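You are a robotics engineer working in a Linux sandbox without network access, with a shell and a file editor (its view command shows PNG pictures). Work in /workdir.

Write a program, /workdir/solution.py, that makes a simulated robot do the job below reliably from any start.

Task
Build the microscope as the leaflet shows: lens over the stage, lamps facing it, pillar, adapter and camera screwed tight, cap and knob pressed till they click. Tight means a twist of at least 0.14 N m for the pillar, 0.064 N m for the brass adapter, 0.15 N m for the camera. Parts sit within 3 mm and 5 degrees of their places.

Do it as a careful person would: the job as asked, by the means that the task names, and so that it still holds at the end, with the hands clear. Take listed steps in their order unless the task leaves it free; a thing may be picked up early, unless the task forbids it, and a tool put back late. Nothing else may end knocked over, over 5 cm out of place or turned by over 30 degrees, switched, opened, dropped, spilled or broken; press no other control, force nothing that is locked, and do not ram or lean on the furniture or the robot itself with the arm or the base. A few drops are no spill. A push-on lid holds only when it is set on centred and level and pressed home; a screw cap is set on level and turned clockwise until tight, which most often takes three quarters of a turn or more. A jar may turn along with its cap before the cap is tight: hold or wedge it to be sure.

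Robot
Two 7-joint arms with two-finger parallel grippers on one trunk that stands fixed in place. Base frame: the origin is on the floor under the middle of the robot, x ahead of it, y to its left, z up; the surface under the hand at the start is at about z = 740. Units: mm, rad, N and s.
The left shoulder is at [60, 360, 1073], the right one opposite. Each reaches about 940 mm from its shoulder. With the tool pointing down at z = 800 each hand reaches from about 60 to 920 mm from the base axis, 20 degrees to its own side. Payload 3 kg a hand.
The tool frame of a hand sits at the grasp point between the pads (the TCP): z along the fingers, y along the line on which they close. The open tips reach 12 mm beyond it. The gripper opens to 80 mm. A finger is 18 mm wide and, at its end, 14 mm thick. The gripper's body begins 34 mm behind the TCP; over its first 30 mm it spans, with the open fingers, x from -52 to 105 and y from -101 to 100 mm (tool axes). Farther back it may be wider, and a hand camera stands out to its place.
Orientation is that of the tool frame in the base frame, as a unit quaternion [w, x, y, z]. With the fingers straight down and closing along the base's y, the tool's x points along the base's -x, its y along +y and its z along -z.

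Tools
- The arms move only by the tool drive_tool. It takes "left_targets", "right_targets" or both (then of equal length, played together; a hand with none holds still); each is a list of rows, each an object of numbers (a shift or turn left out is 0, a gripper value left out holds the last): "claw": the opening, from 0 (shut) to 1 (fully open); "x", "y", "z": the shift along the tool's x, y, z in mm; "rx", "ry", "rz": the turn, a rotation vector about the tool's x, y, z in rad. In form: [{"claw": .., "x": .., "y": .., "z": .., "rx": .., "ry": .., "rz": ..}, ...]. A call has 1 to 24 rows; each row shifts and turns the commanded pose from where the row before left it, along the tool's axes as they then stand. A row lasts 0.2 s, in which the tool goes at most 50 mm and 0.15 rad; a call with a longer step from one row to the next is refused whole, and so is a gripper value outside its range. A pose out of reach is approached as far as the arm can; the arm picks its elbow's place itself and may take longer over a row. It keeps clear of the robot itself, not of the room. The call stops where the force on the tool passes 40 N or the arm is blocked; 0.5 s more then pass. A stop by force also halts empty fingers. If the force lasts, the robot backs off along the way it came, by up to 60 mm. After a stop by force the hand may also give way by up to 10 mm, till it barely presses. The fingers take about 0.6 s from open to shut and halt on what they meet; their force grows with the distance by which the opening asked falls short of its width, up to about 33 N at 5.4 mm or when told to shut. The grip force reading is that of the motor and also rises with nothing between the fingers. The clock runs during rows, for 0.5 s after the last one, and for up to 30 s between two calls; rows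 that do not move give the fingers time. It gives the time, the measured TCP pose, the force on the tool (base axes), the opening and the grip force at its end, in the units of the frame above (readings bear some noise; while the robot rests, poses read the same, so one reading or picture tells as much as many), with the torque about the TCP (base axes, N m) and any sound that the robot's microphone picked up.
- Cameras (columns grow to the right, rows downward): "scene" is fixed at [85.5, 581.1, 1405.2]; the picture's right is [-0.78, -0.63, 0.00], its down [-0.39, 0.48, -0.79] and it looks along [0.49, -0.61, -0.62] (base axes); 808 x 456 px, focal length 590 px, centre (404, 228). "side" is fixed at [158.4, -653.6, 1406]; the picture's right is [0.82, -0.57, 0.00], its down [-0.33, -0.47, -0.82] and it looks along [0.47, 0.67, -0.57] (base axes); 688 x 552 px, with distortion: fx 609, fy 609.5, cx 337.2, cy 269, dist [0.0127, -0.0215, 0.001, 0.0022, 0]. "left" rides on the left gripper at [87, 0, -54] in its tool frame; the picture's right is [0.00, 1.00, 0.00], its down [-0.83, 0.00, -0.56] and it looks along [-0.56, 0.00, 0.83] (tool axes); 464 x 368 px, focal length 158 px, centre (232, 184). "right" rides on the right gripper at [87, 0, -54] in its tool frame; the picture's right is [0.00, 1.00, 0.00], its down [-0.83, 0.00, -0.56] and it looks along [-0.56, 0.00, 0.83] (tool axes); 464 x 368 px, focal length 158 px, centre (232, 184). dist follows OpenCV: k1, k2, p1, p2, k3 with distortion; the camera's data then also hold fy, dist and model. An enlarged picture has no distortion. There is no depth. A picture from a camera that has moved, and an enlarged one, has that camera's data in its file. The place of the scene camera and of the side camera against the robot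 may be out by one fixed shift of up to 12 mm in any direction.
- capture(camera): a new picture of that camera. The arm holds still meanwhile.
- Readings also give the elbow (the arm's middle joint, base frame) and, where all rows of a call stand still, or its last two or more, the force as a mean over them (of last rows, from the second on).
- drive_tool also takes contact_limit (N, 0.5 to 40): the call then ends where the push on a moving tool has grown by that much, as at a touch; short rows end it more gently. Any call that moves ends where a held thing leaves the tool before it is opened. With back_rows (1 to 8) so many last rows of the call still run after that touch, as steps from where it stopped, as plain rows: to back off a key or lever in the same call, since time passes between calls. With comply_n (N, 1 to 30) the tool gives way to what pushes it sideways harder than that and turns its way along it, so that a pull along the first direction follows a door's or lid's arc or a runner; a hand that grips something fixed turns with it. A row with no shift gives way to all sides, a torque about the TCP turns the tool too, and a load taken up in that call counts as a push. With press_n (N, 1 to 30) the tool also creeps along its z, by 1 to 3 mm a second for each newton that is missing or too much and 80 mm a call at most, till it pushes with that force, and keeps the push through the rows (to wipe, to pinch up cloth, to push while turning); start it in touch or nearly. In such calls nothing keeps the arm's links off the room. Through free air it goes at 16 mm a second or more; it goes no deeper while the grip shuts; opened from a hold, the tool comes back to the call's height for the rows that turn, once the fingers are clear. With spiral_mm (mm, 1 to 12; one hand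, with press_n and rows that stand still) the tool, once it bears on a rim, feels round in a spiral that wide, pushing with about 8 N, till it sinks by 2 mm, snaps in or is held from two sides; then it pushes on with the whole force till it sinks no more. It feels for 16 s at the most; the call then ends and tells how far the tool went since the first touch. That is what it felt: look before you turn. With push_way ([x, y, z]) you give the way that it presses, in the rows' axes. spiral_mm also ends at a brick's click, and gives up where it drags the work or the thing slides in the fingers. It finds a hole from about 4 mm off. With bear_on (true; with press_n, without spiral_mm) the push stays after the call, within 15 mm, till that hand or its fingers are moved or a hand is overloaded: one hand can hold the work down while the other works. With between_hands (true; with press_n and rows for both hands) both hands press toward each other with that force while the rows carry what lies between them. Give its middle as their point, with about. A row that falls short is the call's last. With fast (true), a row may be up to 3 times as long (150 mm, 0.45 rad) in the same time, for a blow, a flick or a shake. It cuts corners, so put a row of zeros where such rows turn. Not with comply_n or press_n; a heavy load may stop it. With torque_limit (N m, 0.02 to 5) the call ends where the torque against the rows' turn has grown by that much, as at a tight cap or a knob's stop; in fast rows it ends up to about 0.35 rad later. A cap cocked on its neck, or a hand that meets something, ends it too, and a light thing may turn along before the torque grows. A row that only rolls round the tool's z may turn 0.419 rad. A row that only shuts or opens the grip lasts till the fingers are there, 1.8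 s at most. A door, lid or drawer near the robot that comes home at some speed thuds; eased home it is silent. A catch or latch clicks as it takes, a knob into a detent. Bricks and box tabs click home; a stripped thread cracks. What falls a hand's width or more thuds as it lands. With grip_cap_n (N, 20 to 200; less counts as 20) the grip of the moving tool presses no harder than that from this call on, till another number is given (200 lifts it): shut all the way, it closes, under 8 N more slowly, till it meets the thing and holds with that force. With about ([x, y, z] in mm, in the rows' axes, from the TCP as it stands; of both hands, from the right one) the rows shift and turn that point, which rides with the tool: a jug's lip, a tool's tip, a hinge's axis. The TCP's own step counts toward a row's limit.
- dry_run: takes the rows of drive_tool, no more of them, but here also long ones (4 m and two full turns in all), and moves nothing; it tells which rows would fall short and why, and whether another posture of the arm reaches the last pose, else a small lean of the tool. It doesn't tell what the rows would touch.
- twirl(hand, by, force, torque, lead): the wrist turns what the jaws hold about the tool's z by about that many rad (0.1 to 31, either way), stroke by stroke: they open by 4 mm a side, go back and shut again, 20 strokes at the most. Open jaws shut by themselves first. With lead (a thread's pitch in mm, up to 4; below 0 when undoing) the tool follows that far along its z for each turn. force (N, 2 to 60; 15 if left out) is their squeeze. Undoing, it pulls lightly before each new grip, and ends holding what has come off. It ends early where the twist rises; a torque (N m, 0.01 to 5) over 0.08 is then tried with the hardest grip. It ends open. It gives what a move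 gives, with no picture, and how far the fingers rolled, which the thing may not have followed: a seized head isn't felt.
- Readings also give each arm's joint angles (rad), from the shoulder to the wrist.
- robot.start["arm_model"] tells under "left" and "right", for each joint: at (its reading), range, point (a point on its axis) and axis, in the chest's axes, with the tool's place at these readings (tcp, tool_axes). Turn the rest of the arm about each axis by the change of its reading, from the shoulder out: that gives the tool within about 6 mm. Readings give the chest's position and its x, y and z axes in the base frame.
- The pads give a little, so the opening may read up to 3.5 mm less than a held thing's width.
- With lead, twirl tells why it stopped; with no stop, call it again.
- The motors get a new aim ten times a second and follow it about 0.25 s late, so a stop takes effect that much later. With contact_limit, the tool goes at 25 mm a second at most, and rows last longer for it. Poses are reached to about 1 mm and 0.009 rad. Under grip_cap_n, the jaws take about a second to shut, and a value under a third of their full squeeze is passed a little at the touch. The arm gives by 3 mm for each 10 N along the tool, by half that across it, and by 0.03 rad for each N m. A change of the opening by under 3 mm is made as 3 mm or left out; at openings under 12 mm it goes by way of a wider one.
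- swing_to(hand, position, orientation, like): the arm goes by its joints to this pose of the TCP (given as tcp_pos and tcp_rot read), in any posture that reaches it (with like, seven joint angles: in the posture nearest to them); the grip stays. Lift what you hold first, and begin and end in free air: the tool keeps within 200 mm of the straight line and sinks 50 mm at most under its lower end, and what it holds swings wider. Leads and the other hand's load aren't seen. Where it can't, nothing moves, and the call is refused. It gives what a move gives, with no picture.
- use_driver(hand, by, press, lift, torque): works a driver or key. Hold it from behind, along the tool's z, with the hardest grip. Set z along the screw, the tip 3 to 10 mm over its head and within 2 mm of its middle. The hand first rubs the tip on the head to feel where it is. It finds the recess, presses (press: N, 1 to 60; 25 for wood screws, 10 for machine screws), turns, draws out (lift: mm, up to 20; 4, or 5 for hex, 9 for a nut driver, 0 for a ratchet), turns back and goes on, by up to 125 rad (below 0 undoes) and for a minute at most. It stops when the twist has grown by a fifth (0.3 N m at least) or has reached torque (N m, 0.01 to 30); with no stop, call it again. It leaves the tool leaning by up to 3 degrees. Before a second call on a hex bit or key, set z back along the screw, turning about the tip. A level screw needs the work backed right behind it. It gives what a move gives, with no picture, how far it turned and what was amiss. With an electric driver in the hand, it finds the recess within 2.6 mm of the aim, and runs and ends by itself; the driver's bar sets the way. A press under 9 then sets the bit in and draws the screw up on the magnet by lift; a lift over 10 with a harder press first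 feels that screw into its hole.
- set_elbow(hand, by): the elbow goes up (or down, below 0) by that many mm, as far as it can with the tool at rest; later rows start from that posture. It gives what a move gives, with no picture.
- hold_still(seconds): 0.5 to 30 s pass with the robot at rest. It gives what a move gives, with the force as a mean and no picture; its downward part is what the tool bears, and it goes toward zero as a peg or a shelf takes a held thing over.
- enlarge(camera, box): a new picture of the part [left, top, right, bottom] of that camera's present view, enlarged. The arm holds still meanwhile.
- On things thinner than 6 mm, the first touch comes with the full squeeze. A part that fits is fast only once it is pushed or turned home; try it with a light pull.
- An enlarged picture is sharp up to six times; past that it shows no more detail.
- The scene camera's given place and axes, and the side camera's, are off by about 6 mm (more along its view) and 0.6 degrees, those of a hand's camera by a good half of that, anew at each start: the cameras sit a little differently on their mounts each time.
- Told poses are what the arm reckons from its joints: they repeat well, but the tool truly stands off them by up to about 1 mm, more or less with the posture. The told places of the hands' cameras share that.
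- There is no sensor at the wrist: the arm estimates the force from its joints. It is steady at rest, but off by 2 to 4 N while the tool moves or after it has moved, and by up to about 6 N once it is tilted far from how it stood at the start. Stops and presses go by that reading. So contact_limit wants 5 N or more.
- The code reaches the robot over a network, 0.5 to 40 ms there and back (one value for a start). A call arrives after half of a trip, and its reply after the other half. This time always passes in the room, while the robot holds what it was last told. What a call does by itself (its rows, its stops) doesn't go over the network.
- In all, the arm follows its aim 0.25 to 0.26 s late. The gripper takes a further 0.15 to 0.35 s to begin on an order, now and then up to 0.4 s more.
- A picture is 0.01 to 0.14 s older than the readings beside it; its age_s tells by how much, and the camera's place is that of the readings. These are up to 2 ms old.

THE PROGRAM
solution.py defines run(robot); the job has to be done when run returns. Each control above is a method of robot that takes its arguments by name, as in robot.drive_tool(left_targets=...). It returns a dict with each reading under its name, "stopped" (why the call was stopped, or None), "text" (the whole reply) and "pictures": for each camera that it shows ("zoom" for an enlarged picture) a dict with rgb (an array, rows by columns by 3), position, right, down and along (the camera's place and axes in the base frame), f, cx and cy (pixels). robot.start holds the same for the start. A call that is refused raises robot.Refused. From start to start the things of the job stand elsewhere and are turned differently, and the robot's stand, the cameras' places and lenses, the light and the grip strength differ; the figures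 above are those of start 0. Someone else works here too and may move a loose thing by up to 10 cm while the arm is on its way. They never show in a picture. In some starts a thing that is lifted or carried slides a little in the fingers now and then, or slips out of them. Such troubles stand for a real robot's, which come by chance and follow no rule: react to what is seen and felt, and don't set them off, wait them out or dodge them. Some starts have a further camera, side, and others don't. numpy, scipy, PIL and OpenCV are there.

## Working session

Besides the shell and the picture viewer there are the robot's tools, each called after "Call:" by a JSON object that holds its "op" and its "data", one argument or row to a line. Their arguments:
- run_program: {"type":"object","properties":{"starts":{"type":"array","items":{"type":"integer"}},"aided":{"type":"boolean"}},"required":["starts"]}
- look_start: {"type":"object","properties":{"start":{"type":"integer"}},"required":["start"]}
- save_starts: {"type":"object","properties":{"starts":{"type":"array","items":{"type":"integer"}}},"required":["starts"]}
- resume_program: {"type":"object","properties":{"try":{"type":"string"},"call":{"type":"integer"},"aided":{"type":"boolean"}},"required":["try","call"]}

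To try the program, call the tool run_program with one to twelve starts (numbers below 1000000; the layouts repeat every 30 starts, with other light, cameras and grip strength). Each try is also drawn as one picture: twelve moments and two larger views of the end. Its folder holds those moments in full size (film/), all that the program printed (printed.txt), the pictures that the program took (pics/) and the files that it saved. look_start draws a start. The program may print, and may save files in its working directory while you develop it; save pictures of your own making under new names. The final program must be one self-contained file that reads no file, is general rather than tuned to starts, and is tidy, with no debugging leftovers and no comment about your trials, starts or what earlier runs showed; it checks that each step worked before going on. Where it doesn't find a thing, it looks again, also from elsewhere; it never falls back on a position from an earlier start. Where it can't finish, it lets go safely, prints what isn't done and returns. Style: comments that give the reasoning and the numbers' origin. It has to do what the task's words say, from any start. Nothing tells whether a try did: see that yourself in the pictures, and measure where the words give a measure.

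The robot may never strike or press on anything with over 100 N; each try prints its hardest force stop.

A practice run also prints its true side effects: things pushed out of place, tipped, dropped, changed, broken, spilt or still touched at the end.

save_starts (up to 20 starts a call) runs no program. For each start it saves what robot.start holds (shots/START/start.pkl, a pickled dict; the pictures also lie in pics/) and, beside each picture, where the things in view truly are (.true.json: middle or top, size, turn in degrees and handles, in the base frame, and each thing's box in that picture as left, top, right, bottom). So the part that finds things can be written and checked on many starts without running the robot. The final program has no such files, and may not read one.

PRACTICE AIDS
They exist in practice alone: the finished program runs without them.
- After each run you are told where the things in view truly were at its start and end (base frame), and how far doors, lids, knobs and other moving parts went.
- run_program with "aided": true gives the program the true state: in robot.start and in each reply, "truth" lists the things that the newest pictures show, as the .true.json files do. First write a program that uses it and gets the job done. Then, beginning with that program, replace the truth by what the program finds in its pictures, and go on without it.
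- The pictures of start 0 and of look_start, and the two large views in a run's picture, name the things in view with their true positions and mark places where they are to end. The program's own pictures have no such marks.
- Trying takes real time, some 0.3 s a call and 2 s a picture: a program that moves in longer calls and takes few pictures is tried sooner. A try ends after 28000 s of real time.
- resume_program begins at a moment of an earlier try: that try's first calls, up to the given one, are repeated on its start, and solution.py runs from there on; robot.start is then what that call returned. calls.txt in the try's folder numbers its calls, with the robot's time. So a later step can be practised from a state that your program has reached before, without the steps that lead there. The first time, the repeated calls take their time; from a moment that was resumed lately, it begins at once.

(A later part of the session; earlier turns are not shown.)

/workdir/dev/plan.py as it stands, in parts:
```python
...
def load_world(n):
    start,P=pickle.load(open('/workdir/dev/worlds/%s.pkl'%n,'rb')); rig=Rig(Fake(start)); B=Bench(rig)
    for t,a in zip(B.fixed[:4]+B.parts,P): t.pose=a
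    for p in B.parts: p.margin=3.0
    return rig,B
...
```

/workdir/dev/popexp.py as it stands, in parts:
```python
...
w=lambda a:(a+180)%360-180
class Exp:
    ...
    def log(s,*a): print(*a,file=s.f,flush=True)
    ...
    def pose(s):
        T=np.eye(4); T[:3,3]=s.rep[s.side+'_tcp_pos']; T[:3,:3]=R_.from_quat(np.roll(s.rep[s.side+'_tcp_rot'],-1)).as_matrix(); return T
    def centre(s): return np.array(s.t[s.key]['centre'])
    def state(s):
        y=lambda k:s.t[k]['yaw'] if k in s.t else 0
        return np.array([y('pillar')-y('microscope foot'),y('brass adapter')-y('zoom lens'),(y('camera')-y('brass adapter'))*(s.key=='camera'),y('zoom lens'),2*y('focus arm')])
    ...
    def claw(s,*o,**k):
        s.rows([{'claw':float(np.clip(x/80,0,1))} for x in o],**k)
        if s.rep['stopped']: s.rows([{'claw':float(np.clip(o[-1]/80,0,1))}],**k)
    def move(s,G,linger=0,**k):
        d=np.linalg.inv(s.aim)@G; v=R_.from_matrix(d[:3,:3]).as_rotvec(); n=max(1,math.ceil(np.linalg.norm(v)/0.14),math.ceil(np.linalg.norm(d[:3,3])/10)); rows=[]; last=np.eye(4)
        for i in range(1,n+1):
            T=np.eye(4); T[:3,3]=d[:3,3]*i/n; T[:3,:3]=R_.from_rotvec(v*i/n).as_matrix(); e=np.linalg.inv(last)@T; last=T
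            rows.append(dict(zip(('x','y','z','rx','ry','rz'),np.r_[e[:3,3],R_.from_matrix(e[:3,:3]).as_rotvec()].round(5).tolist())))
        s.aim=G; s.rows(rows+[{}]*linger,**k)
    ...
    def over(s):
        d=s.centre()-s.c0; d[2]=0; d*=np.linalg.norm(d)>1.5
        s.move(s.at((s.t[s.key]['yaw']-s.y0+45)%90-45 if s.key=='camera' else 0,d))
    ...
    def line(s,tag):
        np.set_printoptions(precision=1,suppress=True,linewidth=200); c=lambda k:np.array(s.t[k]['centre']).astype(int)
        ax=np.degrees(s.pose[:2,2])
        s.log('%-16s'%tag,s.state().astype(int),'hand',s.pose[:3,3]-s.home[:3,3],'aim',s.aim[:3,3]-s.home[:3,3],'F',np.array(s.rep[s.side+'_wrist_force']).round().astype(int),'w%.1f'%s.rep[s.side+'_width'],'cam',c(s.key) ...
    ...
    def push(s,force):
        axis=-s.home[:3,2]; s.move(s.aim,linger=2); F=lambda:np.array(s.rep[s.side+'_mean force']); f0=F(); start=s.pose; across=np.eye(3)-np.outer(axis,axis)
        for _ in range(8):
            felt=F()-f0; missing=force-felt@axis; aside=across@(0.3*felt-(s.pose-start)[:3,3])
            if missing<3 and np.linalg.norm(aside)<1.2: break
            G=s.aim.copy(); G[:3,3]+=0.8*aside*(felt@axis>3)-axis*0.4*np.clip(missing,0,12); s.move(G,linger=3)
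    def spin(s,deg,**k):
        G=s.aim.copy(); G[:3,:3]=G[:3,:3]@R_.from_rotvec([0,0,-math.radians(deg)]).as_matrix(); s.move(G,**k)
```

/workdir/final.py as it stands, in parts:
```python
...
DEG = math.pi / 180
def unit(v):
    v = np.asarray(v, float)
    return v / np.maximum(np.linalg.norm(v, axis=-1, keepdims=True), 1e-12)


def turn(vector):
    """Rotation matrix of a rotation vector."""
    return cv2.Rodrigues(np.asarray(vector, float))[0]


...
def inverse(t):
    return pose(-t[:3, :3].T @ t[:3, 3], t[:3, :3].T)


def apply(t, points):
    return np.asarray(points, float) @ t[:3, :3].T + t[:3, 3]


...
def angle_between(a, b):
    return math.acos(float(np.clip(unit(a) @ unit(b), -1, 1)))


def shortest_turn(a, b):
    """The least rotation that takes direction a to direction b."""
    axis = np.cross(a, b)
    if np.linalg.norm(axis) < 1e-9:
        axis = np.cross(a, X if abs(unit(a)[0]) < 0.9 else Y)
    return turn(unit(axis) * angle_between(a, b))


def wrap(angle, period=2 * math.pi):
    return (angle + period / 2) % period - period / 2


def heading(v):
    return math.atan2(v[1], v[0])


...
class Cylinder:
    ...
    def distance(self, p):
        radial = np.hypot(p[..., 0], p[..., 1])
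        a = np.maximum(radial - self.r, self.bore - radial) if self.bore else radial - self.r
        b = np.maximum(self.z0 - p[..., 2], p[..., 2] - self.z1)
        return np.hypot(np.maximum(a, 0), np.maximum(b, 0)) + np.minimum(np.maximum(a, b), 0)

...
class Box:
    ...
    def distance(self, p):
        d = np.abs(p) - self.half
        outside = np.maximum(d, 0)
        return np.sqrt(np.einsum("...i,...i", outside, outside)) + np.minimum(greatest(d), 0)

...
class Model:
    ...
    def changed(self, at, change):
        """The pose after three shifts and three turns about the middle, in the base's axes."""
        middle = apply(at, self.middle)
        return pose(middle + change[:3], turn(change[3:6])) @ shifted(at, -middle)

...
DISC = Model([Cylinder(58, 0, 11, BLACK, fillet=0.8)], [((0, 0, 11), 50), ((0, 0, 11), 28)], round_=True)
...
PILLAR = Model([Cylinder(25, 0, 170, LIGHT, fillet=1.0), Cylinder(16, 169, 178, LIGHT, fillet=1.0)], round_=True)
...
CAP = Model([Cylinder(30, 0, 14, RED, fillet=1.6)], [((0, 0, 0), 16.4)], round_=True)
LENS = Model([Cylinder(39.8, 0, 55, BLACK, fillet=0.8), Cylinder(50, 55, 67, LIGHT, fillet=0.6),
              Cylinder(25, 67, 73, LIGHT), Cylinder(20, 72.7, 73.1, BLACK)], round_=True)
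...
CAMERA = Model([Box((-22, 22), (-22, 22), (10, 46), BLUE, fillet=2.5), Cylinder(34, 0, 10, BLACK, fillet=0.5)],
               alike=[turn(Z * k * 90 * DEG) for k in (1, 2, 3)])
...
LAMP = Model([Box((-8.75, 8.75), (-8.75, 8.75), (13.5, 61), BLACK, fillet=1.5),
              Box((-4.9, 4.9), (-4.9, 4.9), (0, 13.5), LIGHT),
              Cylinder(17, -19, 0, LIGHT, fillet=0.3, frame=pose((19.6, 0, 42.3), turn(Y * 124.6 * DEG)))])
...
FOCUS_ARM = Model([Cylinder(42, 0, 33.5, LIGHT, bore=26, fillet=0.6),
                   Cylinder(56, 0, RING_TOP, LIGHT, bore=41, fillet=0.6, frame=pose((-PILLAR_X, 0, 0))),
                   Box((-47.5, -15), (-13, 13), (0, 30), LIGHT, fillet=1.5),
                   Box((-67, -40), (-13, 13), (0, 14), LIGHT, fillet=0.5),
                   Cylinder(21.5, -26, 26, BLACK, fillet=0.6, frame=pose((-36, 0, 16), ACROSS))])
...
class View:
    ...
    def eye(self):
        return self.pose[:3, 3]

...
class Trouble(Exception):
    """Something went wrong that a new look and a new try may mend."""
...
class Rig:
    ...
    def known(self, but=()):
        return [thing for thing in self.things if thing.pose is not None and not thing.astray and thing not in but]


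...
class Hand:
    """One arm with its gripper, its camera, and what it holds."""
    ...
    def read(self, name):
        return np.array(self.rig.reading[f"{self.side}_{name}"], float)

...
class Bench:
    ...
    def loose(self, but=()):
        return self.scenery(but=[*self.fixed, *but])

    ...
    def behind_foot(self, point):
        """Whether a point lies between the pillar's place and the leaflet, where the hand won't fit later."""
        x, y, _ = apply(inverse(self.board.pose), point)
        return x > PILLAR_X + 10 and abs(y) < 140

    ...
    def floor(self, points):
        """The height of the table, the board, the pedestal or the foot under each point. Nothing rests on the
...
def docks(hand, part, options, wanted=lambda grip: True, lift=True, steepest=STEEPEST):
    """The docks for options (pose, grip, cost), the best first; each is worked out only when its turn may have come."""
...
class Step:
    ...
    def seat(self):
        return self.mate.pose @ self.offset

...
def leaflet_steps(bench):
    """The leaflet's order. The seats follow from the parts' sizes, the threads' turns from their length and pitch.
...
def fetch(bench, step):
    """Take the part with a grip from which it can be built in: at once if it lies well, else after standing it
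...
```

```bash
cd /workdir; cp solution.py dev/fallback_040.py; cat > dev/mc.py <<'EOF'
"""offline: drop a part at random and plan its fetch.  python3 dev/mc.py ZONE seed count [part]"""
import sys; _a=sys.argv; sys.argv=['x']
exec(open('/workdir/dev/plan.py').read())
WORLDS=sorted(f[-6:-4] for f in glob.glob('/workdir/dev/worlds/*.pkl'))
def settle(B,p,xy,att):
    m=p.model; pts=(m.shell-m.middle)@att.T+np.r_[xy,0]; gap=B.floor(pts)-pts[:,2]; low=pts[:,2]<pts[:,2].min()+1.5
    if np.ptp(B.floor(pts[low]))>1 or gap.max()-gap[low].max()>0.5 or B.floor(pts).min()<500: return None
    return pose(np.r_[xy,gap.max()]-att@m.middle,att)
def scene(zone,seed,only=None):
    rng=np.random.default_rng(seed); n=rng.choice(WORLDS); rig,B=load_world(n); steps=leaflet_steps(B)
    k=rng.choice([i for i,s in enumerate(steps) if not only or s.part.name in only]); p=steps[k].part
    for s in steps[:k]:
        s.part.pose=s.seat@pose(rotation=turn(-1.9*DEG*Y*(s.part.model is FOCUS_ARM))); s.part.margin=1.0; B.fixed.append(s.part)
    for q in B.loose(but=[p]):
        if k>=4 and B.behind_foot(q.middle) and q.model is not PILLAR: q.pose=None
    m=p.model; p.margin=1.0
    for _ in range(5000):
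        down={PILLAR:[X],LAMP:[Y,-Y,-X],FOCUS_ARM:[-Z,-Z,Z],DISC:[Z,-Z],CAP:[Z,-Z,Z,-Z,X],CAMERA:[Z,-Z,X]}.get(m,[-Z,Z,X,X,X]); down=down[rng.integers(len(down))]
        if m is LENS: down={0:unit(X-0.09*Z),1:-Z}[int(abs(down[2]))]
        yaw=rng.uniform(0,6.3); att=turn(Z*yaw)@shortest_turn(down,-Z)
        x,y={'leaf':(rng.uniform(163,280),rng.uniform(-220,220)),'foot':(rng.uniform(-120,163),rng.uniform(-130,130)),'all':(rng.uniform(-170,260),rng.uniform(-350,380))}[zone]
        at=settle(B,p,apply(B.board.pose,(x,y,0))[:2],att)
        if at is None: continue
        p.pose=at
        if all(t.distance(apply(at,m.shell)+0.7*Z,5).min()-0*t.margin>-t.margin for t in rig.known(but=[p])): return n,rig,B,steps[k]
def trial(zone,seed,only=None,verbose=False):
    global pick_up,put_down,locate,hand_over,drag
    n,rig,B,st=scene(zone,seed,only); p=st.part; out=[]; cur=[0]
    def pick_up(b,q,k): out.append('take '+q.name[:4]); cur[0]=q; q.pose=k.at; k.hand.dock=k; k.hand.held=q; return k.hand
    def put_down(h,spots):
        k=next(docks(h,cur[0],[(at,h.dock.grip,c) for at,c in spots]),None)
        if not k: raise Trouble('no spot')
        out.append('DOWN'); cur[0].pose=k.at; h.held=None
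    def locate(b,q): pass
    def drag(b,q,k,sh,*tw):
        out.append('DRAG %s%s'%(sh[:2].round(),' %.0f'%(tw[0]/DEG) if tw else '')); q.pose=q.model.changed(q.pose,np.r_[sh,0,0,tw[0] if tw else 0])
    def hand_over(b,g,t): out.append('PASS'); t.hand.dock=t
    Hand.park=Hand.back_off=lambda s:None; t0=time.time()
    where='%s t%.0f ax%.0f leaf%.0f'%(apply(inverse(B.board.pose),p.middle).round(),np.degrees(angle_between(p.pose[:3,2],Z)),np.degrees(wrap(heading(p.pose[:3,2]),math.pi)),-apply(inverse(B.leaflet.pose),p.middle)[0])
    try: fetch(B,st); ok=True
    except Trouble as e: ok=False; out.append(str(e)[:20])
    print('OK  ' if ok else 'FAIL',zone,seed,n,p.name,where,'%.0fs'%(time.time()-t0),'|'.join(out),flush=True)
if len(_a)>3:
    for s in range(int(_a[2]),int(_a[2])+int(_a[3])): trial(_a[1],s,_a[4:])
EOF
export OMP_NUM_THREADS=1; timeout 200 python3 dev/mc.py leaf 0 6
cat > solution.py <<'EOF'
exec(open('/workdir/dev/popexp.py').read())
def run(robot):
    e=Exp(robot,'right','camera',44.); W=43.8; rng=np.random.default_rng(2); f=open('data.txt','w')
    def tilted(T,tx,ty,d):
        c=T[:3,3]+T[:3,2]*74; R=R_.from_rotvec(np.radians([tx,ty,0])).as_matrix(); G=T.copy(); G[:3,:3]=R@T[:3,:3]; G[:3,3]=c+R@(T[:3,3]-c)+d; return G
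    try:
        e.line('start'); e.log(e.home.round(3))
        for i in range(130):
            ty=rng.choice([-2,-1,0,1]); dz=rng.choice([1.5,0,-3])
            e.move(tilted(e.home,0,ty,np.array([0,0,dz])),linger=2)
            a=e.state(); P=e.pose; k=e.stops; c=e.centre(); tl=e.t['camera']['tilt']; F=e.rep['right_wrist_force']
            e.claw(W-3,W,W+3); j=e.pose[:3,3]-P[:3,3]; e.claw(70)
            d=w(e.state()-a); c2=e.centre()
            print(i,ty,dz,*d.astype(int),e.stops-k,*j.round(2),*(c2-c),tl,e.t['camera']['tilt'],*np.round(F),*a.astype(int),file=f,flush=True)
            a=e.state(); e.over(); e.claw(W+6,W+3,W,W-3,0); d=w(e.state()-a)
            if np.abs(d[:3]).max()>2: e.log(i,'pop at shut',d)
            if abs(e.rep['right_width']-W)>3: e.line('missed'); break
            e.move(e.home,linger=1)
    except Exception: e.log(traceback.format_exc())
    e.line('end')
EOF
```

```text
FAIL leaf 0 57 cap [198. -34. -17.] t180 ax15 leaf50 105s there is no way to t
OK   leaf 1 41 sleeve [238. 155.  11.] t0 ax0 leaf52 4s take slee
OK   leaf 2 57 lamp [ 209. -138.   -7.] t90 ax67 leaf48 29s take lens|DOWN|take lamp|DOWN|take lamp|PASS
OK   leaf 3 56 disc [ 231. -179.  -18.] t180 ax-71 leaf45 2s take disc|PASS
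FAIL leaf 4 54 camera [195. -55.  -1.] t180 ax-64 leaf50 18s there is no way to t
OK   leaf 5 52 lens [ 196. -196.   13.] t0 ax0 leaf113 0s take lens
```

```bash
cd /workdir; export OMP_NUM_THREADS=1; (python3 dev/mc.py foot 100 50 > /tmp/mc_foot.txt 2>&1; python3 dev/mc.py leaf 6 40 > /tmp/mc_leaf.txt 2>&1) > /dev/null 2>&1 &
```

```text
(no output)
```

Call:
{"op": "resume_program", "data": {
  "try": "036_start133",
  "call": 1279,
  "aided": true
}}

```text
start 133: the program ran to its end; ended at 2259 s after 309 calls; force stops 3, the hardest at 40 N; side effects: scope camera is still touched; picture: runs/042_start133/film.png
truly, at the start (base frame, mm): stage disc middle [493.0, 175.0, 761.0], turned -90.0 degrees; lamp middle [757.0, -77.0, 753.0], turned -70.0 degrees; lamp middle [688.0, -244.0, 757.0], turned 65.0 degrees; height sleeve middle [775.0, 268.0, 775.0], turned -82.0 degrees; focus arm middle [627.0, 275.0, 765.0], turned 110.0 degrees; zoom lens middle [640.0, -89.0, 784.0], turned 123.0 degrees; dimmer knob middle [446.0, 255.0, 756.0], turned 154.0 degrees; pillar middle [693.0, 165.0, 837.0], turned -90.0 degrees; pillar cap middle [779.0, -268.0, 747.0], turned 19.0 degrees; brass adapter middle [698.0, -198.0, 766.0], turned -102.0 degrees; camera middle [547.0, -119.0, 771.0], turned -27.0 degrees; microscope foot middle [608.0, 35.0, 764.0], turned -90.0 degrees; microscope work board middle [593.0, 35.0, 751.0], turned -90.0 degrees; white charging lead middle [717.0, -360.0, 742.0]; black charging lead middle [718.0, -484.0, 742.0]; small flat plug middle [816.0, -334.0, 744.0], turned -90.0 degrees
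truly, at the end (base frame, mm): stage disc middle [621.0, 39.0, 765.0], turned -39.0 degrees; lamp middle [620.0, 91.0, 796.0], turned -89.0 degrees; lamp middle [623.0, -13.0, 796.0], turned 91.0 degrees; height sleeve middle [712.0, 42.0, 803.0], turned -135.0 degrees; focus arm middle [663.0, 41.0, 854.0], turned -89.0 degrees; zoom lens middle [623.0, 40.0, 833.0], turned 39.0 degrees; dimmer knob middle [573.0, 92.0, 775.0], turned -41.0 degrees; pillar middle [712.0, 41.0, 857.0], turned -3.0 degrees; pillar cap middle [712.0, 41.0, 945.0], turned 17.0 degrees; brass adapter middle [622.0, 41.0, 882.0], turned -112.0 degrees; camera middle [620.0, 41.0, 917.0], turned 112.0 degrees; microscope foot middle [650.0, 40.0, 764.0], turned -89.0 degrees; microscope work board middle [590.0, 36.0, 751.0], turned -90.0 degrees; microscope leaflet middle [933.0, 0.0, 873.0], turned -88.0 degrees
```

```bash
cd /workdir; cut -c1-200 runs/042_start133/log.txt; cat runs/042_start133/data.txt | sed 's/\.0 / /g'
```

```text
start            [  88   60  214  -96 -182] hand [0. 0. 0.] aim [0. 0. 0.] F [0 0 0] w43.8 cam [587  37 917] 3 lens [590  40 834] pil [679  38] 
[[ -1.    0.    0.1 585.5]
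 [  0.    1.    0.   37. ]
 [ -0.1   0.   -1.  930.4]
 [  0.    0.    0.    1. ]]
21 pop at shut [  1.  21.  -1. -19.   0.]
30 pop at shut [ -9.  16.   0. -15.   0.]
32 pop at shut [ 12.  34.   0. -34.  -4.]
39 pop at shut [ -5. -11.   0.  10.   4.]
43 pop at shut [  1. -22.   0.  22.   6.]
45 pop at shut [  9. -42.  -1.  44.   0.]
48 pop at shut [ 0.  5.  1. -6.  2.]
49 pop at shut [ -4.  13.   1. -14.   4.]
50 pop at shut [  0. -35.   0.   0.   2.]
missed           [  86 -151  224   39 -178] hand [32.7  4.6  0.2] aim [33.  4.  0.] F [1 1 1] w61.4 cam [620  41 917] 2 lens [623  40 833] pil [712  41] 
end              [  86 -151  224   39 -178] hand [32.7  4.6  0.2] aim [33.  4.  0.] F [1 1 1] w61.4 cam [620  41 917] 2 lens [623  40 833] pil [712  41] 
0 1 1.5 -6 3 0 -3 4 0 0 -0.2 0.8 0 -2 -1 2 2 1 -1 -3 88 60 214 -96 -182
1 -2 1.5 -1 12 5 -16 -2 0 -0.4 0.4 0.2 2 1 -1 4 2 0 0 -2 82 63 214 -99 -178
2 -1 -3 0 1 0 3 0 0 0.1 0 0 1 1 0 3 2 2 -1 6 81 74 219 -115 -180
3 -1 1.5 1 5 0 -7 -2 0 0.1 0.1 0 1 2 0 3 2 -1 0 -0 81 75 219 -116 -180
4 -1 0 -1 -6 0 11 0 0 -0.8 -0.6 -0.8 3 0 0 3 2 2 1 0 82 80 219 -121 -180
5 1 -3 0 -3 0 2 2 0 0 -0.1 0.1 0 -1 0 2 2 0 -3 5 81 74 219 -115 -180
6 1 1.5 0 0 0 0 -2 0 -0.1 -0.1 1.2 1 0 0 2 2 3 0 -1 81 72 219 -113 -178
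7 1 1.5 0 3 0 -1 2 0 0 0.5 1.2 2 -1 3 2 2 3 -2 -2 81 72 219 -113 -180
8 0 1.5 0 2 0 -8 2 0 -0.8 0.5 1 3 0 -3 3 2 2 -0 -2 81 75 219 -116 -180
9 -2 0 0 -2 -1 2 -4 0 -1.1 1.2 -1.1 5 2 -1 5 2 4 -2 1 81 77 219 -118 -178
10 -1 0 -1 -7 3 7 -4 0 -1.6 -0.2 -0.5 5 4 -1 4 2 3 -1 0 81 74 219 -115 -180
11 -1 1.5 1 -4 -1 9 2 0 0.1 0.1 -0.1 7 1 -1 5 2 5 2 -3 80 67 222 -111 -182
12 0 0 -1 -2 0 8 0 0 -1.3 0.6 -1.1 4 1 -1 5 2 3 -1 0 81 63 221 -106 -180
13 0 -3 0 3 -1 -2 0 0 0 0.1 0.2 4 0 -1 4 2 3 1 5 80 60 222 -104 -180
14 1 0 0 6 1 -8 2 0 0.2 -0.3 -0.2 3 0 -1 4 2 5 -2 -0 80 64 221 -107 -180
15 -2 0 2 -8 -3 47 -4 0 0.1 0.4 0.4 5 5 -1 6 2 5 -3 2 80 70 221 -114 -180
16 1 -3 -1 -1 0 10 2 0 0 0 0.1 3 1 -1 4 2 4 1 6 82 62 218 -102 -182
17 1 -3 -1 3 -4 8 2 0 0 -0.2 -0.1 3 0 -1 4 2 3 -1 7 81 60 218 -100 -180
18 -1 0 2 0 -1 0 -2 0 -0.1 0.3 0.1 5 3 -1 6 2 3 -2 2 80 62 215 -99 -180
19 -2 1.5 4 25 0 -25 2 0 0.6 -0.2 0 8 0 -1 6 2 8 -1 -1 82 62 214 -98 -180
20 -1 0 1 13 -1 -4 0 0 0.5 0.4 0.1 8 1 -1 6 2 10 -2 -0 86 86 215 -123 -178
21 0 0 5 7 0 -15 2 0 -0.5 -0.5 0.4 3 -1 1 6 6 12 -2 0 87 90 215 -127 -178
22 0 -3 -2 19 0 -10 2 1 -2.3 0.4 -1.8 5 0 -1 5 2 5 -2 -1 93 124 214 -160 -180
23 1 -3 0 -4 0 4 0 0 0.5 0.3 0.5 7 0 -1 7 2 14 -1 3 91 137 214 -173 -178
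24 1 1.5 8 21 1 -19 2 1 1.1 0.6 0.3 9 -1 -1 7 2 15 -2 -3 91 133 214 -169 -178
25 1 -3 -7 -9 -1 7 4 0 1 0.1 0.5 9 -1 -1 7 2 15 -3 5 98 -207 216 169 -178
26 -2 0 0 12 2 -11 2 0 -0.5 0.3 -0.1 13 -1 -3 9 2 16 -1 0 91 -214 215 176 -176
27 0 -3 0 -4 1 4 0 0 2.1 -0.5 -0.2 8 0 -1 8 2 18 0 4 91 -203 216 164 -176
28 0 1.5 0 -3 0 4 4 0 2.4 -0.1 -0.1 8 -2 -1 8 2 18 -2 -2 91 -206 217 167 -178
29 -1 1.5 -1 19 1 -27 8 0 0 0.1 -0.1 12 -2 -3 8 2 16 -1 -3 91 -208 216 169 -178
30 1 1.5 7 12 1 -16 12 0 0.4 0.5 0 11 -9 -1 7 2 16 -1 -4 90 -179 217 139 -176
31 -1 -3 2 -14 -1 17 4 0 4.9 -0.5 -1.6 12 -2 -3 9 2 18 -2 7 86 -146 219 105 -174
32 0 -3 0 3 -1 -12 8 0 4.8 -1.5 -1.9 12 -3 -1 9 2 18 -0 2 88 -160 219 119 -176
33 -1 -3 -2 4 0 -4 2 0 0 0 -0.1 13 0 -3 9 2 19 -1 6 98 -112 218 72 -176
34 0 0 0 2 2 -7 2 0 -0.7 -0.4 -0.1 13 -2 -3 9 2 18 -1 0 96 -108 218 67 -174
35 -1 0 5 1 0 2 0 0 -0.4 -0.1 0.4 14 1 -4 10 2 18 -1 3 94 -101 221 58 -176
36 0 0 -6 4 -1 9 0 0 -0.5 0.1 0.2 13 2 -3 9 2 18 0 2 99 -103 221 60 -176
37 1 0 0 27 1 -27 -6 0 -0.2 -0.1 -0.2 12 6 -3 9 2 18 -1 1 93 -111 220 69 -176
38 -1 -3 -4 43 1 -29 -2 0 -0.8 -0.1 1.1 15 3 -4 10 2 16 1 7 94 -87 222 43 -178
39 -2 0 -1 5 -1 -39 -2 0 -0.7 0 -0.5 14 5 -1 11 4 16 1 4 90 -60 223 15 -178
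40 -1 -3 0 3 0 2 2 0 -0.5 -0.3 -0.1 11 2 -3 9 2 18 -0 7 84 -31 223 -14 -176
41 -1 0 5 21 1 -19 0 0 -0.4 0.5 0.1 16 3 -5 10 2 19 -1 6 84 -33 224 -13 -176
42 -2 -3 1 -17 0 13 2 0 -0.8 0.1 0.4 16 0 -4 10 2 18 1 9 89 -14 225 -33 -178
43 -1 0 -2 -31 -1 3 -10 0 -0.6 0 -0.3 19 3 -2 10 4 16 -0 4 90 -28 225 -19 -176
44 -2 -3 2 -14 -1 6 10 0 3.3 -1.3 -0.7 21 -5 -5 12 2 18 -1 13 89 -53 225 6 -180
45 0 0 9 14 0 -9 -12 0 -0.5 -0.1 0.2 16 11 2 10 2 17 -3 4 89 -57 224 10 -176
46 1 0 1 19 -1 -14 2 0 -0.5 0.1 0.1 15 2 -4 10 2 17 1 1 112 -97 224 51 -178
47 -2 1.5 -12 -28 -1 13 4 0 -0.5 0 0.5 21 -3 -5 12 2 16 0 3 113 -84 224 38 -176
48 -1 1.5 2 10 -1 9 8 0 -0.3 -0.1 0.3 23 -5 -4 11 2 18 -2 3 99 -96 223 50 -176
49 0 1.5 -3 -62 -1 30 4 0 -0.5 -0.3 0.1 22 -1 -6 12 2 18 -1 1 97 -93 223 48 -176
50 0 -3 -2 -7 0 -24 -8 0 -0.5 0.6 0 18 7 -5 11 2 19 -2 10 88 -109 224 63 -172
```

```bash
cd /workdir; cat >> dev/popexp.py <<'EOF'
    def natural(s,tilt=2.0,yaw0=None):
        """the tool at the camera as it rests"""
        c=s.centre().astype(float); l=np.array(s.t['zoom lens']['centre'],float); a=np.array(s.t['brass adapter']['centre'],float)
        R=R_.from_rotvec([0,-math.radians(tilt),0]).as_matrix(); ax=R[:,2]
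        c=((c)+(a+ax*35.3)+(l+ax*84))/3; c[2]=917
        yaw=(s.t[s.key]['yaw']+45)%90-45
        T=np.eye(4); T[:3,:3]=R@R_.from_rotvec([0,0,math.radians(yaw)]).as_matrix()@np.diag([-1.,1,-1]); T[:3,3]=c+ax*12+s.bias; return T
    bias=np.zeros(3)
EOF
cat > solution.py <<'EOF'
exec(open('/workdir/dev/popexp.py').read())
def run(robot):
    e=Exp(robot,'right','camera',44.); W=43.8; f=open('data.txt','w')
    try:
        e.line('start'); e.bias=np.r_[(e.pose[:2,3]+e.pose[:2,2]*13-e.centre()[:2]),0]; e.log(e.bias); e.claw(W-3,W,W+3); e.claw(70); way=1
        for i in range(84):
            c=i%6; S=[]; e.home=e.natural(); e.move(e.home,linger=2); S.append(e.state())
            e.claw(W+6,W+3,W,W-3,0); S.append(e.state()); yaw=0
            if abs(e.rep['right_width']-W)>3: e.line('missed'); break
            if c in(1,2): e.push(8*c)
            if c>=3:
                e.push(26)
                if c>=4: yaw=-10; e.spin(yaw,linger=1)
                e.move(e.at(yaw),linger=2)
                if c==5: e.push(10)
            S.append(e.state()); P=e.pose; k=e.stops; c1=e.centre(); tl=e.t['camera']['tilt']; F=e.rep['right_wrist_force']
            e.claw(W-3,W,W+3); j=e.pose[:3,3]-P[:3,3]; e.claw(78); S.append(e.state()); D=w(np.diff(S,axis=0)).astype(int)
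            print(c,'shut',*D[0],'act',*D[1],'rel',*D[2],'k',e.stops-k,'j',*j.round(1),'d',*(e.centre()-c1),'t',tl,e.t['camera']['tilt'],'F',*np.round(F),'S',*w(S[-1][:3]).astype(int),file=f,flush=True)
    except Exception: e.log(traceback.format_exc())
    e.line('end')
EOF
```

```text
(no output)
```

Call:
{"op": "resume_program", "data": {
  "try": "036_start133",
  "call": 1279,
  "aided": true
}}

```text
start 133: the program ran to its end; ended at 3017 s after 749 calls; force stops 1, the hardest at 40 N; side effects: none; picture: runs/043_start133/film.png
truly, at the start (base frame, mm): stage disc middle [493.0, 175.0, 761.0], turned -90.0 degrees; lamp middle [757.0, -77.0, 753.0], turned -70.0 degrees; lamp middle [688.0, -244.0, 757.0], turned 65.0 degrees; height sleeve middle [775.0, 268.0, 775.0], turned -82.0 degrees; focus arm middle [627.0, 275.0, 765.0], turned 110.0 degrees; zoom lens middle [640.0, -89.0, 784.0], turned 123.0 degrees; dimmer knob middle [446.0, 255.0, 756.0], turned 154.0 degrees; pillar middle [693.0, 165.0, 837.0], turned -90.0 degrees; pillar cap middle [779.0, -268.0, 747.0], turned 19.0 degrees; brass adapter middle [698.0, -198.0, 766.0], turned -102.0 degrees; camera middle [547.0, -119.0, 771.0], turned -27.0 degrees; microscope foot middle [608.0, 35.0, 764.0], turned -90.0 degrees; microscope work board middle [593.0, 35.0, 751.0], turned -90.0 degrees; white charging lead middle [717.0, -360.0, 742.0]; black charging lead middle [718.0, -484.0, 742.0]; small flat plug middle [816.0, -334.0, 744.0], turned -90.0 degrees
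truly, at the end (base frame, mm): stage disc middle [596.0, 41.0, 765.0], turned -45.0 degrees; lamp middle [597.0, 95.0, 798.0], turned -91.0 degrees; lamp middle [595.0, -11.0, 796.0], turned 89.0 degrees; height sleeve middle [686.0, 40.0, 803.0], turned -127.0 degrees; focus arm middle [639.0, 51.0, 854.0], turned -103.0 degrees; zoom lens middle [599.0, 60.0, 833.0], turned -28.0 degrees; dimmer knob middle [549.0, 96.0, 775.0], turned -43.0 degrees; pillar middle [686.0, 40.0, 857.0], turned 5.0 degrees; pillar cap middle [686.0, 40.0, 945.0], turned 24.0 degrees; brass adapter middle [598.0, 61.0, 882.0], turned 32.0 degrees; camera middle [596.0, 61.0, 917.0], turned -114.0 degrees; microscope foot middle [624.0, 41.0, 764.0], turned -91.0 degrees; microscope work board middle [595.0, 37.0, 751.0], turned -90.0 degrees; microscope leaflet middle [933.0, 0.0, 873.0], turned -88.0 degrees
```

```bash
cd /workdir; d=$(ls -d runs/* | tail -1); cut -c1-200 $d/log.txt; cat $d/data.txt | sed 's/\.0 / /g; s/-0 /0 /g' | sort -s -k1,1
```

```text
start            [  88   60  214  -96 -182] hand [0. 0. 0.] aim [0. 0. 0.] F [0 0 0] w43.8 cam [587  37 917] 3 lens [590  40 834] pil [679  38] 
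[-0.7  0.5  0. ]
end              [  96   60 -146  -28 -206] hand [ 0.6  0.5 -0.6] aim [-0.3 -0.6 -5.4] F [ 0  0 -1] w78.3 cam [596  61 917] 2 lens [599  60 833] pil [686  40] 
0 shut 0 1 -1 0 0 act 0 0 0 0 0 rel 0 0 0 0 0 k 0 j 0 0 0 d 0 1 0 t 2 2 F 1 1 0 S 87 61 -147
0 shut 0 0 0 0 0 act 0 0 0 0 0 rel 0 0 0 0 0 k 0 j 0 0.1 0 d 0 0 0 t 2 2 F 0 -1 0 S 87 60 -146
0 shut 0 0 0 0 0 act 0 0 0 0 0 rel 0 0 0 0 0 k 0 j -0.1 -0.2 0 d 0 0 0 t 2 2 F 0 -1 -1 S 87 60 -146
0 shut 0 0 0 0 0 act 0 0 0 0 0 rel 0 0 0 0 0 k 0 j 0 0 0.1 d 0 0 0 t 2 2 F 1 -3 -2 S 89 60 -146
0 shut 0 0 0 0 -2 act 0 0 0 0 0 rel 0 0 0 0 0 k 0 j 0 0 0 d 0 -1 0 t 2 2 F 0 -1 0 S 94 60 -146
0 shut 0 0 0 0 0 act 0 0 0 0 0 rel 0 0 0 0 0 k 0 j 0.1 0 0 d 0 0 0 t 2 2 F -1 -1 -1 S 94 60 -146
0 shut 0 -1 1 0 0 act 0 0 0 0 0 rel 0 0 0 0 0 k 0 j 0 0.1 0 d 0 0 0 t 2 2 F 2 0 -2 S 94 60 -146
0 shut 0 0 0 0 0 act 0 0 0 0 0 rel 0 0 0 0 0 k 0 j 0 0 0 d 0 0 0 t 2 2 F 1 -1 -1 S 96 60 -146
0 shut 0 0 0 0 0 act 0 0 0 0 0 rel 0 0 0 0 0 k 0 j -0.6 0.2 0 d -1 0 0 t 2 2 F 1 -1 0 S 96 60 -146
0 shut 0 0 1 0 0 act 0 0 0 0 0 rel 0 -1 0 0 0 k 0 j 0.1 0.4 -0.8 d 0 -1 0 t 2 2 F 0 -1 -1 S 96 60 -146
0 shut 0 0 0 0 2 act 0 0 0 0 0 rel 0 0 0 0 0 k 0 j 0 0 -0.1 d 0 0 0 t 2 2 F 1 -2 1 S 96 60 -146
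0 shut 0 -1 1 0 0 act 0 0 0 0 0 rel 0 0 0 0 0 k 0 j 0 0 0 d 0 0 0 t 2 2 F 1 -2 0 S 96 60 -146
0 shut 0 0 0 0 0 act 0 0 0 0 0 rel 0 0 0 0 0 k 0 j 0.1 0.2 0.1 d 0 0 0 t 2 2 F 0 0 0 S 96 60 -146
0 shut 0 -1 0 1 0 act 0 0 0 0 0 rel 0 0 0 0 0 k 0 j -0.2 0.1 0.2 d 0 -1 0 t 2 2 F 0 -2 1 S 96 60 -146
1 shut 0 0 0 0 0 act 0 -1 1 0 0 rel 0 1 -1 0 0 k 0 j -0.1 -0.1 0.1 d 0 0 0 t 2 2 F -1 0 4 S 87 61 -147
1 shut 0 0 0 0 0 act 0 0 0 0 0 rel 0 0 0 0 0 k 0 j 0 0 0 d 0 0 0 t 2 2 F -3 -1 5 S 87 60 -146
1 shut 0 0 0 0 0 act 0 0 0 0 0 rel 0 0 0 0 0 k 0 j 0 -0.2 0.1 d 0 0 0 t 2 2 F -1 -2 4 S 87 60 -146
1 shut 0 0 0 0 -2 act 0 0 0 0 0 rel 0 0 0 0 0 k 0 j 0 -0.1 0.1 d 1 0 1 t 2 2 F -1 -3 3 S 89 60 -146
1 shut 0 0 0 0 0 act 0 1 0 -1 0 rel 0 0 0 0 0 k 0 j 0 -0.1 0.1 d 0 0 0 t 2 2 F -2 -2 5 S 94 61 -146
1 shut 0 0 0 0 0 act 0 0 0 0 0 rel 0 0 0 0 0 k 0 j 0.1 -0.1 0.1 d 0 0 0 t 2 2 F -2 -2 4 S 94 60 -146
1 shut 0 0 0 0 -2 act 0 0 0 0 0 rel 0 0 0 0 0 k 0 j 0 0 -0.1 d 0 0 0 t 2 2 F 1 0 4 S 94 60 -146
1 shut 0 0 0 0 0 act 0 0 0 0 0 rel 0 0 0 0 0 k 0 j 0 -0.2 0.1 d 0 -1 0 t 2 2 F 0 -1 4 S 96 60 -146
1 shut 0 0 0 0 0 act 0 0 0 0 0 rel 0 0 0 0 0 k 0 j 0 -0.2 0.1 d 0 0 0 t 2 2 F 0 0 5 S 96 60 -146
1 shut 0 0 0 0 0 act 0 0 0 0 0 rel 0 0 0 0 0 k 0 j 0 -0.2 0.1 d 0 -1 0 t 2 2 F -1 -2 6 S 96 60 -146
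1 shut 0 0 0 0 0 act 0 0 0 0 -2 rel 0 0 0 0 2 k 0 j 0 -0.3 0 d 0 0 0 t 2 2 F 0 -3 8 S 96 60 -146
1 shut 0 0 0 0 0 act 0 0 0 0 0 rel 0 0 0 0 0 k 0 j 0 -0.1 0 d 0 0 0 t 2 2 F 0 -2 4 S 96 60 -146
1 shut 0 0 0 0 0 act 0 0 0 0 0 rel 0 0 0 0 0 k 0 j 0 -0.2 0 d 0 0 0 t 2 2 F -2 -2 5 S 96 60 -146
1 shut 0 0 0 0 0 act 0 0 0 0 0 rel 0 0 0 0 0 k 0 j 0 -0.1 0.1 d 0 -1 0 t 2 2 F 0 -2 6 S 96 60 -146
2 shut 0 0 0 0 0 act 0 -1 1 0 0 rel 0 0 0 0 0 k 0 j 0 -0.1 0.1 d 0 0 0 t 2 2 F -1 -2 13 S 87 60 -146
2 shut 0 0 0 0 0 act 0 0 0 0 0 rel 0 0 0 0 0 k 0 j 0.1 0 0.2 d 0 0 1 t 2 2 F -2 -1 14 S 87 60 -146
2 shut 0 0 0 0 0 act 0 0 0 0 -2 rel 0 0 0 0 0 k 0 j 0.1 -0.2 0.2 d 0 -1 1 t 2 2 F -2 -2 13 S 87 60 -146
2 shut 0 0 0 0 0 act 0 0 0 0 0 rel 0 0 0 0 0 k 0 j 0.1 0 0 d 1 0 1 t 2 2 F 0 -3 14 S 89 60 -146
2 shut 0 -1 0 1 -2 act 0 0 0 0 0 rel 0 0 0 0 0 k 0 j 0 -0.2 0 d 0 -1 0 t 2 2 F -1 -2 16 S 94 60 -146
2 shut 0 0 0 0 0 act 0 0 0 0 0 rel 0 0 0 0 0 k 0 j 0 -0.1 0.2 d 0 0 0 t 2 2 F -5 -2 12 S 94 60 -146
2 shut 0 0 0 0 0 act 0 0 0 0 -2 rel 0 0 0 0 0 k 0 j 0.1 -0.2 0 d 1 0 0 t 2 2 F 0 -1 12 S 94 60 -146
2 shut 0 0 0 0 0 act 0 0 0 0 0 rel 0 0 0 0 0 k 0 j 0 -0.3 0.2 d 0 0 1 t 2 2 F -2 -2 14 S 96 60 -146
2 shut 0 0 0 0 0 act 0 0 0 0 -2 rel 0 0 0 0 2 k 0 j 0 -0.2 0.1 d 1 0 1 t 2 2 F 0 0 14 S 96 60 -146
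2 shut 0 0 0 0 2 act 0 0 0 0 -2 rel 0 0 0 0 2 k 0 j 0.1 -0.3 0.1 d 0 -1 1 t 2 2 F -3 -3 12 S 96 60 -146
2 shut 0 0 0 0 0 act 0 0 0 0 -2 rel 0 0 0 0 2 k 0 j 0.1 -0.2 0 d 0 0 1 t 2 2 F -1 -2 14 S 96 60 -146
2 shut 0 0 0 0 0 act 0 0 0 0 0 rel 0 0 0 0 0 k 0 j 0 -0.3 0.1 d 0 0 1 t 2 2 F 0 -3 13 S 96 60 -146
2 shut 0 0 0 0 0 act 0 0 0 0 0 rel 0 0 0 0 0 k 0 j -0.1 -0.1 0.1 d 0 0 1 t 2 2 F -1 -1 14 S 96 60 -146
2 shut 0 0 0 0 2 act 0 0 0 0 -2 rel 0 1 -1 0 2 k 0 j 0.1 -0.3 0.1 d 0 -1 1 t 2 2 F -1 -2 14 S 96 61 -147
3 shut 0 0 0 0 0 act 0 0 0 0 0 rel 0 1 -1 0 0 k 0 j -0.1 -0.1 -0.1 d 0 0 0 t 2 2 F 2 -1 0 S 87 61 -147
3 shut 0 0 0 0 0 act 0 0 0 0 0 rel 0 0 0 0 0 k 0 j -0.1 0.1 -0.1 d 0 0 0 t 2 2 F 0 -1 0 S 87 60 -146
3 shut 0 0 0 0 0 act 0 0 0 0 0 rel 4 0 0 0 0 k 1 j -1.1 -0.5 0.4 d 1 0 0 t 2 2 F 1 -1 -1 S 91 60 -146
3 shut 0 0 0 0 0 act 0 0 0 0 -2 rel 4 8 0 -16 2 k 0 j -0.8 0.1 0.1 d 2 -1 0 t 2 2 F 0 -1 0 S 93 68 -146
3 shut 0 0 0 0 2 act 0 0 0 0 0 rel 0 0 0 0 0 k 0 j 0.1 0.1 0 d -1 0 0 t 2 2 F 1 -1 0 S 94 60 -146
3 shut 0 0 0 0 0 act 0 0 0 0 0 rel 0 0 0 0 0 k 0 j 0 0 0 d 0 0 0 t 2 2 F 0 -1 -2 S 94 60 -146
3 shut 0 1 0 -1 0 act 0 -1 0 1 0 rel 0 0 0 0 0 k 0 j -0.7 0.2 -0.2 d 0 0 0 t 2 2 F 1 1 -1 S 94 60 -146
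3 shut 0 0 0 0 0 act 0 0 0 0 0 rel 0 0 0 0 0 k 0 j -0.1 0 -0.1 d 0 0 0 t 2 2 F 2 -1 -1 S 96 60 -146
3 shut 0 0 0 0 0 act 0 0 0 0 -2 rel 0 0 0 0 2 k 0 j -0.1 0.3 0.2 d 0 -1 0 t 2 2 F 1 0 0 S 96 60 -146
3 shut 0 0 0 0 0 act 0 0 0 0 -2 rel 0 0 0 0 2 k 0 j -0.3 0 -0.4 d 0 -1 0 t 2 2 F 0 -2 0 S 96 60 -146
3 shut 0 0 0 0 0 act 0 0 0 0 -2 rel 0 0 0 0 0 k 0 j -0.1 0.1 0 d 0 0 0 t 2 2 F 0 -1 1 S 96 60 -146
3 shut 0 0 0 0 0 act 0 0 0 0 0 rel 0 0 0 0 0 k 0 j -0.3 0 -0.5 d -1 0 0 t 2 2 F 2 0 1 S 96 60 -146
3 shut 0 0 0 0 0 act 0 0 0 0 0 rel 0 0 0 0 0 k 0 j -0.6 0 -0.2 d 0 0 0 t 2 2 F 2 -2 0 S 96 60 -146
3 shut 0 -1 1 0 0 act 0 0 0 0 -2 rel 0 0 0 0 2 k 0 j -0.1 0 -0.1 d -1 -1 0 t 2 2 F 0 -2 2 S 96 60 -146
4 shut 0 0 0 0 0 act 0 -1 1 -10 0 rel 0 0 0 0 -2 k 0 j -0.3 0.1 0 d 0 0 0 t 2 2 F 1 2 0 S 87 60 -146
4 shut 0 0 0 0 0 act 0 0 0 -10 0 rel 0 0 0 0 0 k 0 j -0.1 0 -0.1 d 0 0 0 t 2 2 F 1 0 -2 S 87 60 -146
4 shut 0 0 0 0 0 act -1 0 0 -10 -2 rel 0 0 0 0 0 k 0 j -0.2 -0.6 -0.1 d 0 0 0 t 2 2 F 4 -2 1 S 90 60 -146
4 shut 0 0 -1 0 -2 act 0 -8 1 -2 0 rel 2 3 0 -6 2 k 0 j -0.1 -0.1 0.3 d 1 -1 0 t 2 2 F 1 -1 1 S 95 63 -146
4 shut 0 0 0 0 -2 act 0 0 0 -10 0 rel 0 0 0 0 0 k 0 j -0.2 0 -0.2 d -1 0 0 t 2 2 F 1 -2 -1 S 94 60 -146
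4 shut 0 0 0 0 -2 act 0 0 0 -10 0 rel 0 0 0 0 0 k 0 j -0.2 -0.1 -0.1 d -1 0 0 t 1 2 F 2 0 1 S 94 60 -146
4 shut 0 1 0 -1 0 act 0 -1 0 -9 0 rel 2 1 -1 2 -4 k 0 j -0.8 -0.4 0.2 d 2 4 0 t 2 2 F 1 0 1 S 96 61 -147
4 shut 0 0 0 0 0 act 0 0 0 -10 0 rel 0 1 -1 0 0 k 0 j -0.7 0.2 0.8 d 0 0 0 t 2 2 F 3 -1 2 S 96 61 -147
4 shut 0 0 0 0 -2 act 0 1 -1 -10 0 rel 0 0 0 0 2 k 0 j -0.7 0.4 -0.1 d 0 0 0 t 2 2 F 2 -1 0 S 96 61 -147
4 shut 0 0 0 0 0 act 0 1 -1 -10 0 rel 0 0 0 0 0 k 0 j -0.1 0 -0.1 d -1 0 0 t 2 2 F 1 0 0 S 96 61 -147
4 shut 0 0 0 0 0 act 0 1 -1 -10 0 rel 0 0 1 0 2 k 0 j -0.1 0 -0.1 d 0 0 0 t 2 2 F -1 0 1 S 96 61 -146
4 shut 0 0 0 0 0 act 0 0 0 -10 0 rel 0 0 0 0 0 k 0 j -0.7 0.9 -0.1 d 0 -1 0 t 2 2 F 3 0 0 S 96 60 -146
4 shut 0 0 0 0 -2 act 0 0 0 -10 0 rel 0 0 0 0 0 k 0 j -0.6 0.1 -0.1 d 0 -1 0 t 2 2 F 4 -1 0 S 96 60 -146
4 shut 0 0 0 0 -2 act 0 0 0 -10 2 rel 0 0 0 0 0 k 0 j -0.8 0 0.8 d 0 0 0 t 2 2 F 3 1 1 S 96 60 -146
5 shut 0 0 0 0 0 act 0 0 0 -10 0 rel 0 0 0 0 0 k 0 j -0.1 -0.1 -0.1 d 0 0 0 t 2 2 F -3 -1 8 S 87 60 -146
5 shut 0 0 0 0 0 act 0 0 0 -10 0 rel 0 0 0 0 0 k 0 j -0.1 0 0 d 0 0 0 t 2 2 F -2 -2 8 S 87 60 -146
5 shut 0 0 0 0 0 act -1 0 0 -10 -2 rel 0 0 0 0 0 k 0 j -0.2 -0.1 -0.1 d 0 0 0 t 2 2 F -1 -4 7 S 89 60 -146
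5 shut 0 0 0 0 -2 act -1 -3 0 -7 0 rel 0 0 0 0 0 k 0 j 0 -0.1 0 d 0 0 0 t 2 2 F -1 -1 8 S 94 60 -146
5 shut 0 0 0 0 0 act 0 0 0 -10 0 rel 0 0 0 0 0 k 0 j -0.1 0 -0.1 d 0 0 0 t 2 2 F -1 -1 9 S 94 60 -146
5 shut 0 0 0 0 0 act 0 1 -1 -10 0 rel 0 0 0 0 0 k 0 j 0 -0.1 0.1 d 0 0 0 t 2 2 F 1 -2 9 S 94 61 -147
5 shut 0 -1 1 0 -2 act 0 0 0 -10 0 rel 0 0 0 0 0 k 0 j -0.2 -0.1 -0.1 d 0 0 0 t 2 2 F 0 0 8 S 96 60 -146
5 shut 0 -1 1 0 0 act 0 0 0 -10 0 rel 0 0 0 0 0 k 0 j -0.1 0 0 d -1 0 0 t 2 2 F 1 -2 9 S 96 60 -146
5 shut 0 0 0 0 0 act 0 0 0 -10 -2 rel 0 0 0 0 0 k 0 j -0.1 -0.2 0.1 d 0 0 0 t 2 2 F -2 -2 7 S 96 61 -147
5 shut 0 -1 1 0 0 act 0 0 0 -10 -2 rel 0 0 0 0 0 k 0 j -0.1 -0.1 0 d 0 0 0 t 2 2 F 0 -2 9 S 96 60 -146
5 shut 0 -1 0 1 0 act 0 0 0 -10 0 rel 0 1 -1 0 0 k 0 j -0.1 -0.4 0 d 0 -1 0 t 2 2 F -1 0 9 S 96 61 -147
5 shut 0 0 0 0 0 act 0 0 0 -10 0 rel 0 0 0 0 0 k 0 j -0.2 0 -0.1 d 0 0 0 t 2 2 F 0 -1 8 S 96 60 -146
5 shut 0 0 0 0 0 act 0 1 -1 -10 0 rel 0 0 1 0 0 k 0 j -0.1 -0.3 -0.1 d 0 -1 0 t 2 2 F 1 -1 8 S 96 61 -146
5 shut 0 0 0 0 0 act 0 0 0 -10 0 rel 0 0 0 0 0 k 0 j -0.2 -0.2 -0.1 d 0 0 0 t 2 2 F -1 0 8 S 96 60 -146
```

```bash
cd /workdir; for z in foot leaf; do grep -c OK /tmp/mc_$z.txt; grep -v '^OK' /tmp/mc_$z.txt | cut -c1-130; done; pgrep -f mc.py; cat dev/ed.py
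```

```text
46
FAIL foot 100 54 adapter [58. 21. 17.] t90 ax69 leaf188 30s there is no way to t
FAIL foot 102 39 lamp [ 11. 102.  -7.] t90 ax27 leaf177 227s take lamp|DOWN|take lamp|DOWN|take lamp|DOWN|take lamp|DOWN|take lamp
FAIL foot 120 37 adapter [ 45. -16.  18.] t180 ax62 leaf196 167s there is no way to t
FAIL foot 140 47 cap [ 44. -39.  15.] t90 ax-22 leaf182 32s there is no way to t
3
Traceback (most recent call last):
  File "/workdir/dev/mc.py", line 44, in <module>
    for s in range(int(_a[2]),int(_a[2])+int(_a[3])): trial(_a[1],s,_a[4:])
                                                      ~~~~~^^^^^^^^^^^^^^^^
  File "/workdir/dev/mc.py", line 28, in trial
    n,rig,B,st=scene(zone,seed,only); p=st.part; out=[]; cur=[0]
    ^^^^^^^^^^
TypeError: cannot unpack non-iterable NoneType object
def sub(f,a,b):
    f='/workdir/src/'+f; import glob; f=glob.glob(f+'*')[0]; s=open(f).read(); assert s.count(a)==1,(f,s.count(a),a); open(f,'w').write(s.replace(a,b))
def cut(f,a,b,new):
    "replace from a up to (not including) b; b None = end"
    import glob; f=glob.glob('/workdir/src/'+f+'*')[0]; s=open(f).read(); assert s.count(a)==1,(f,s.count(a),a); i=s.index(a); j=len(s) if b is None else s.index(b,i+1); open(f,'w').write(s[:i]+new+s[j:])
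```

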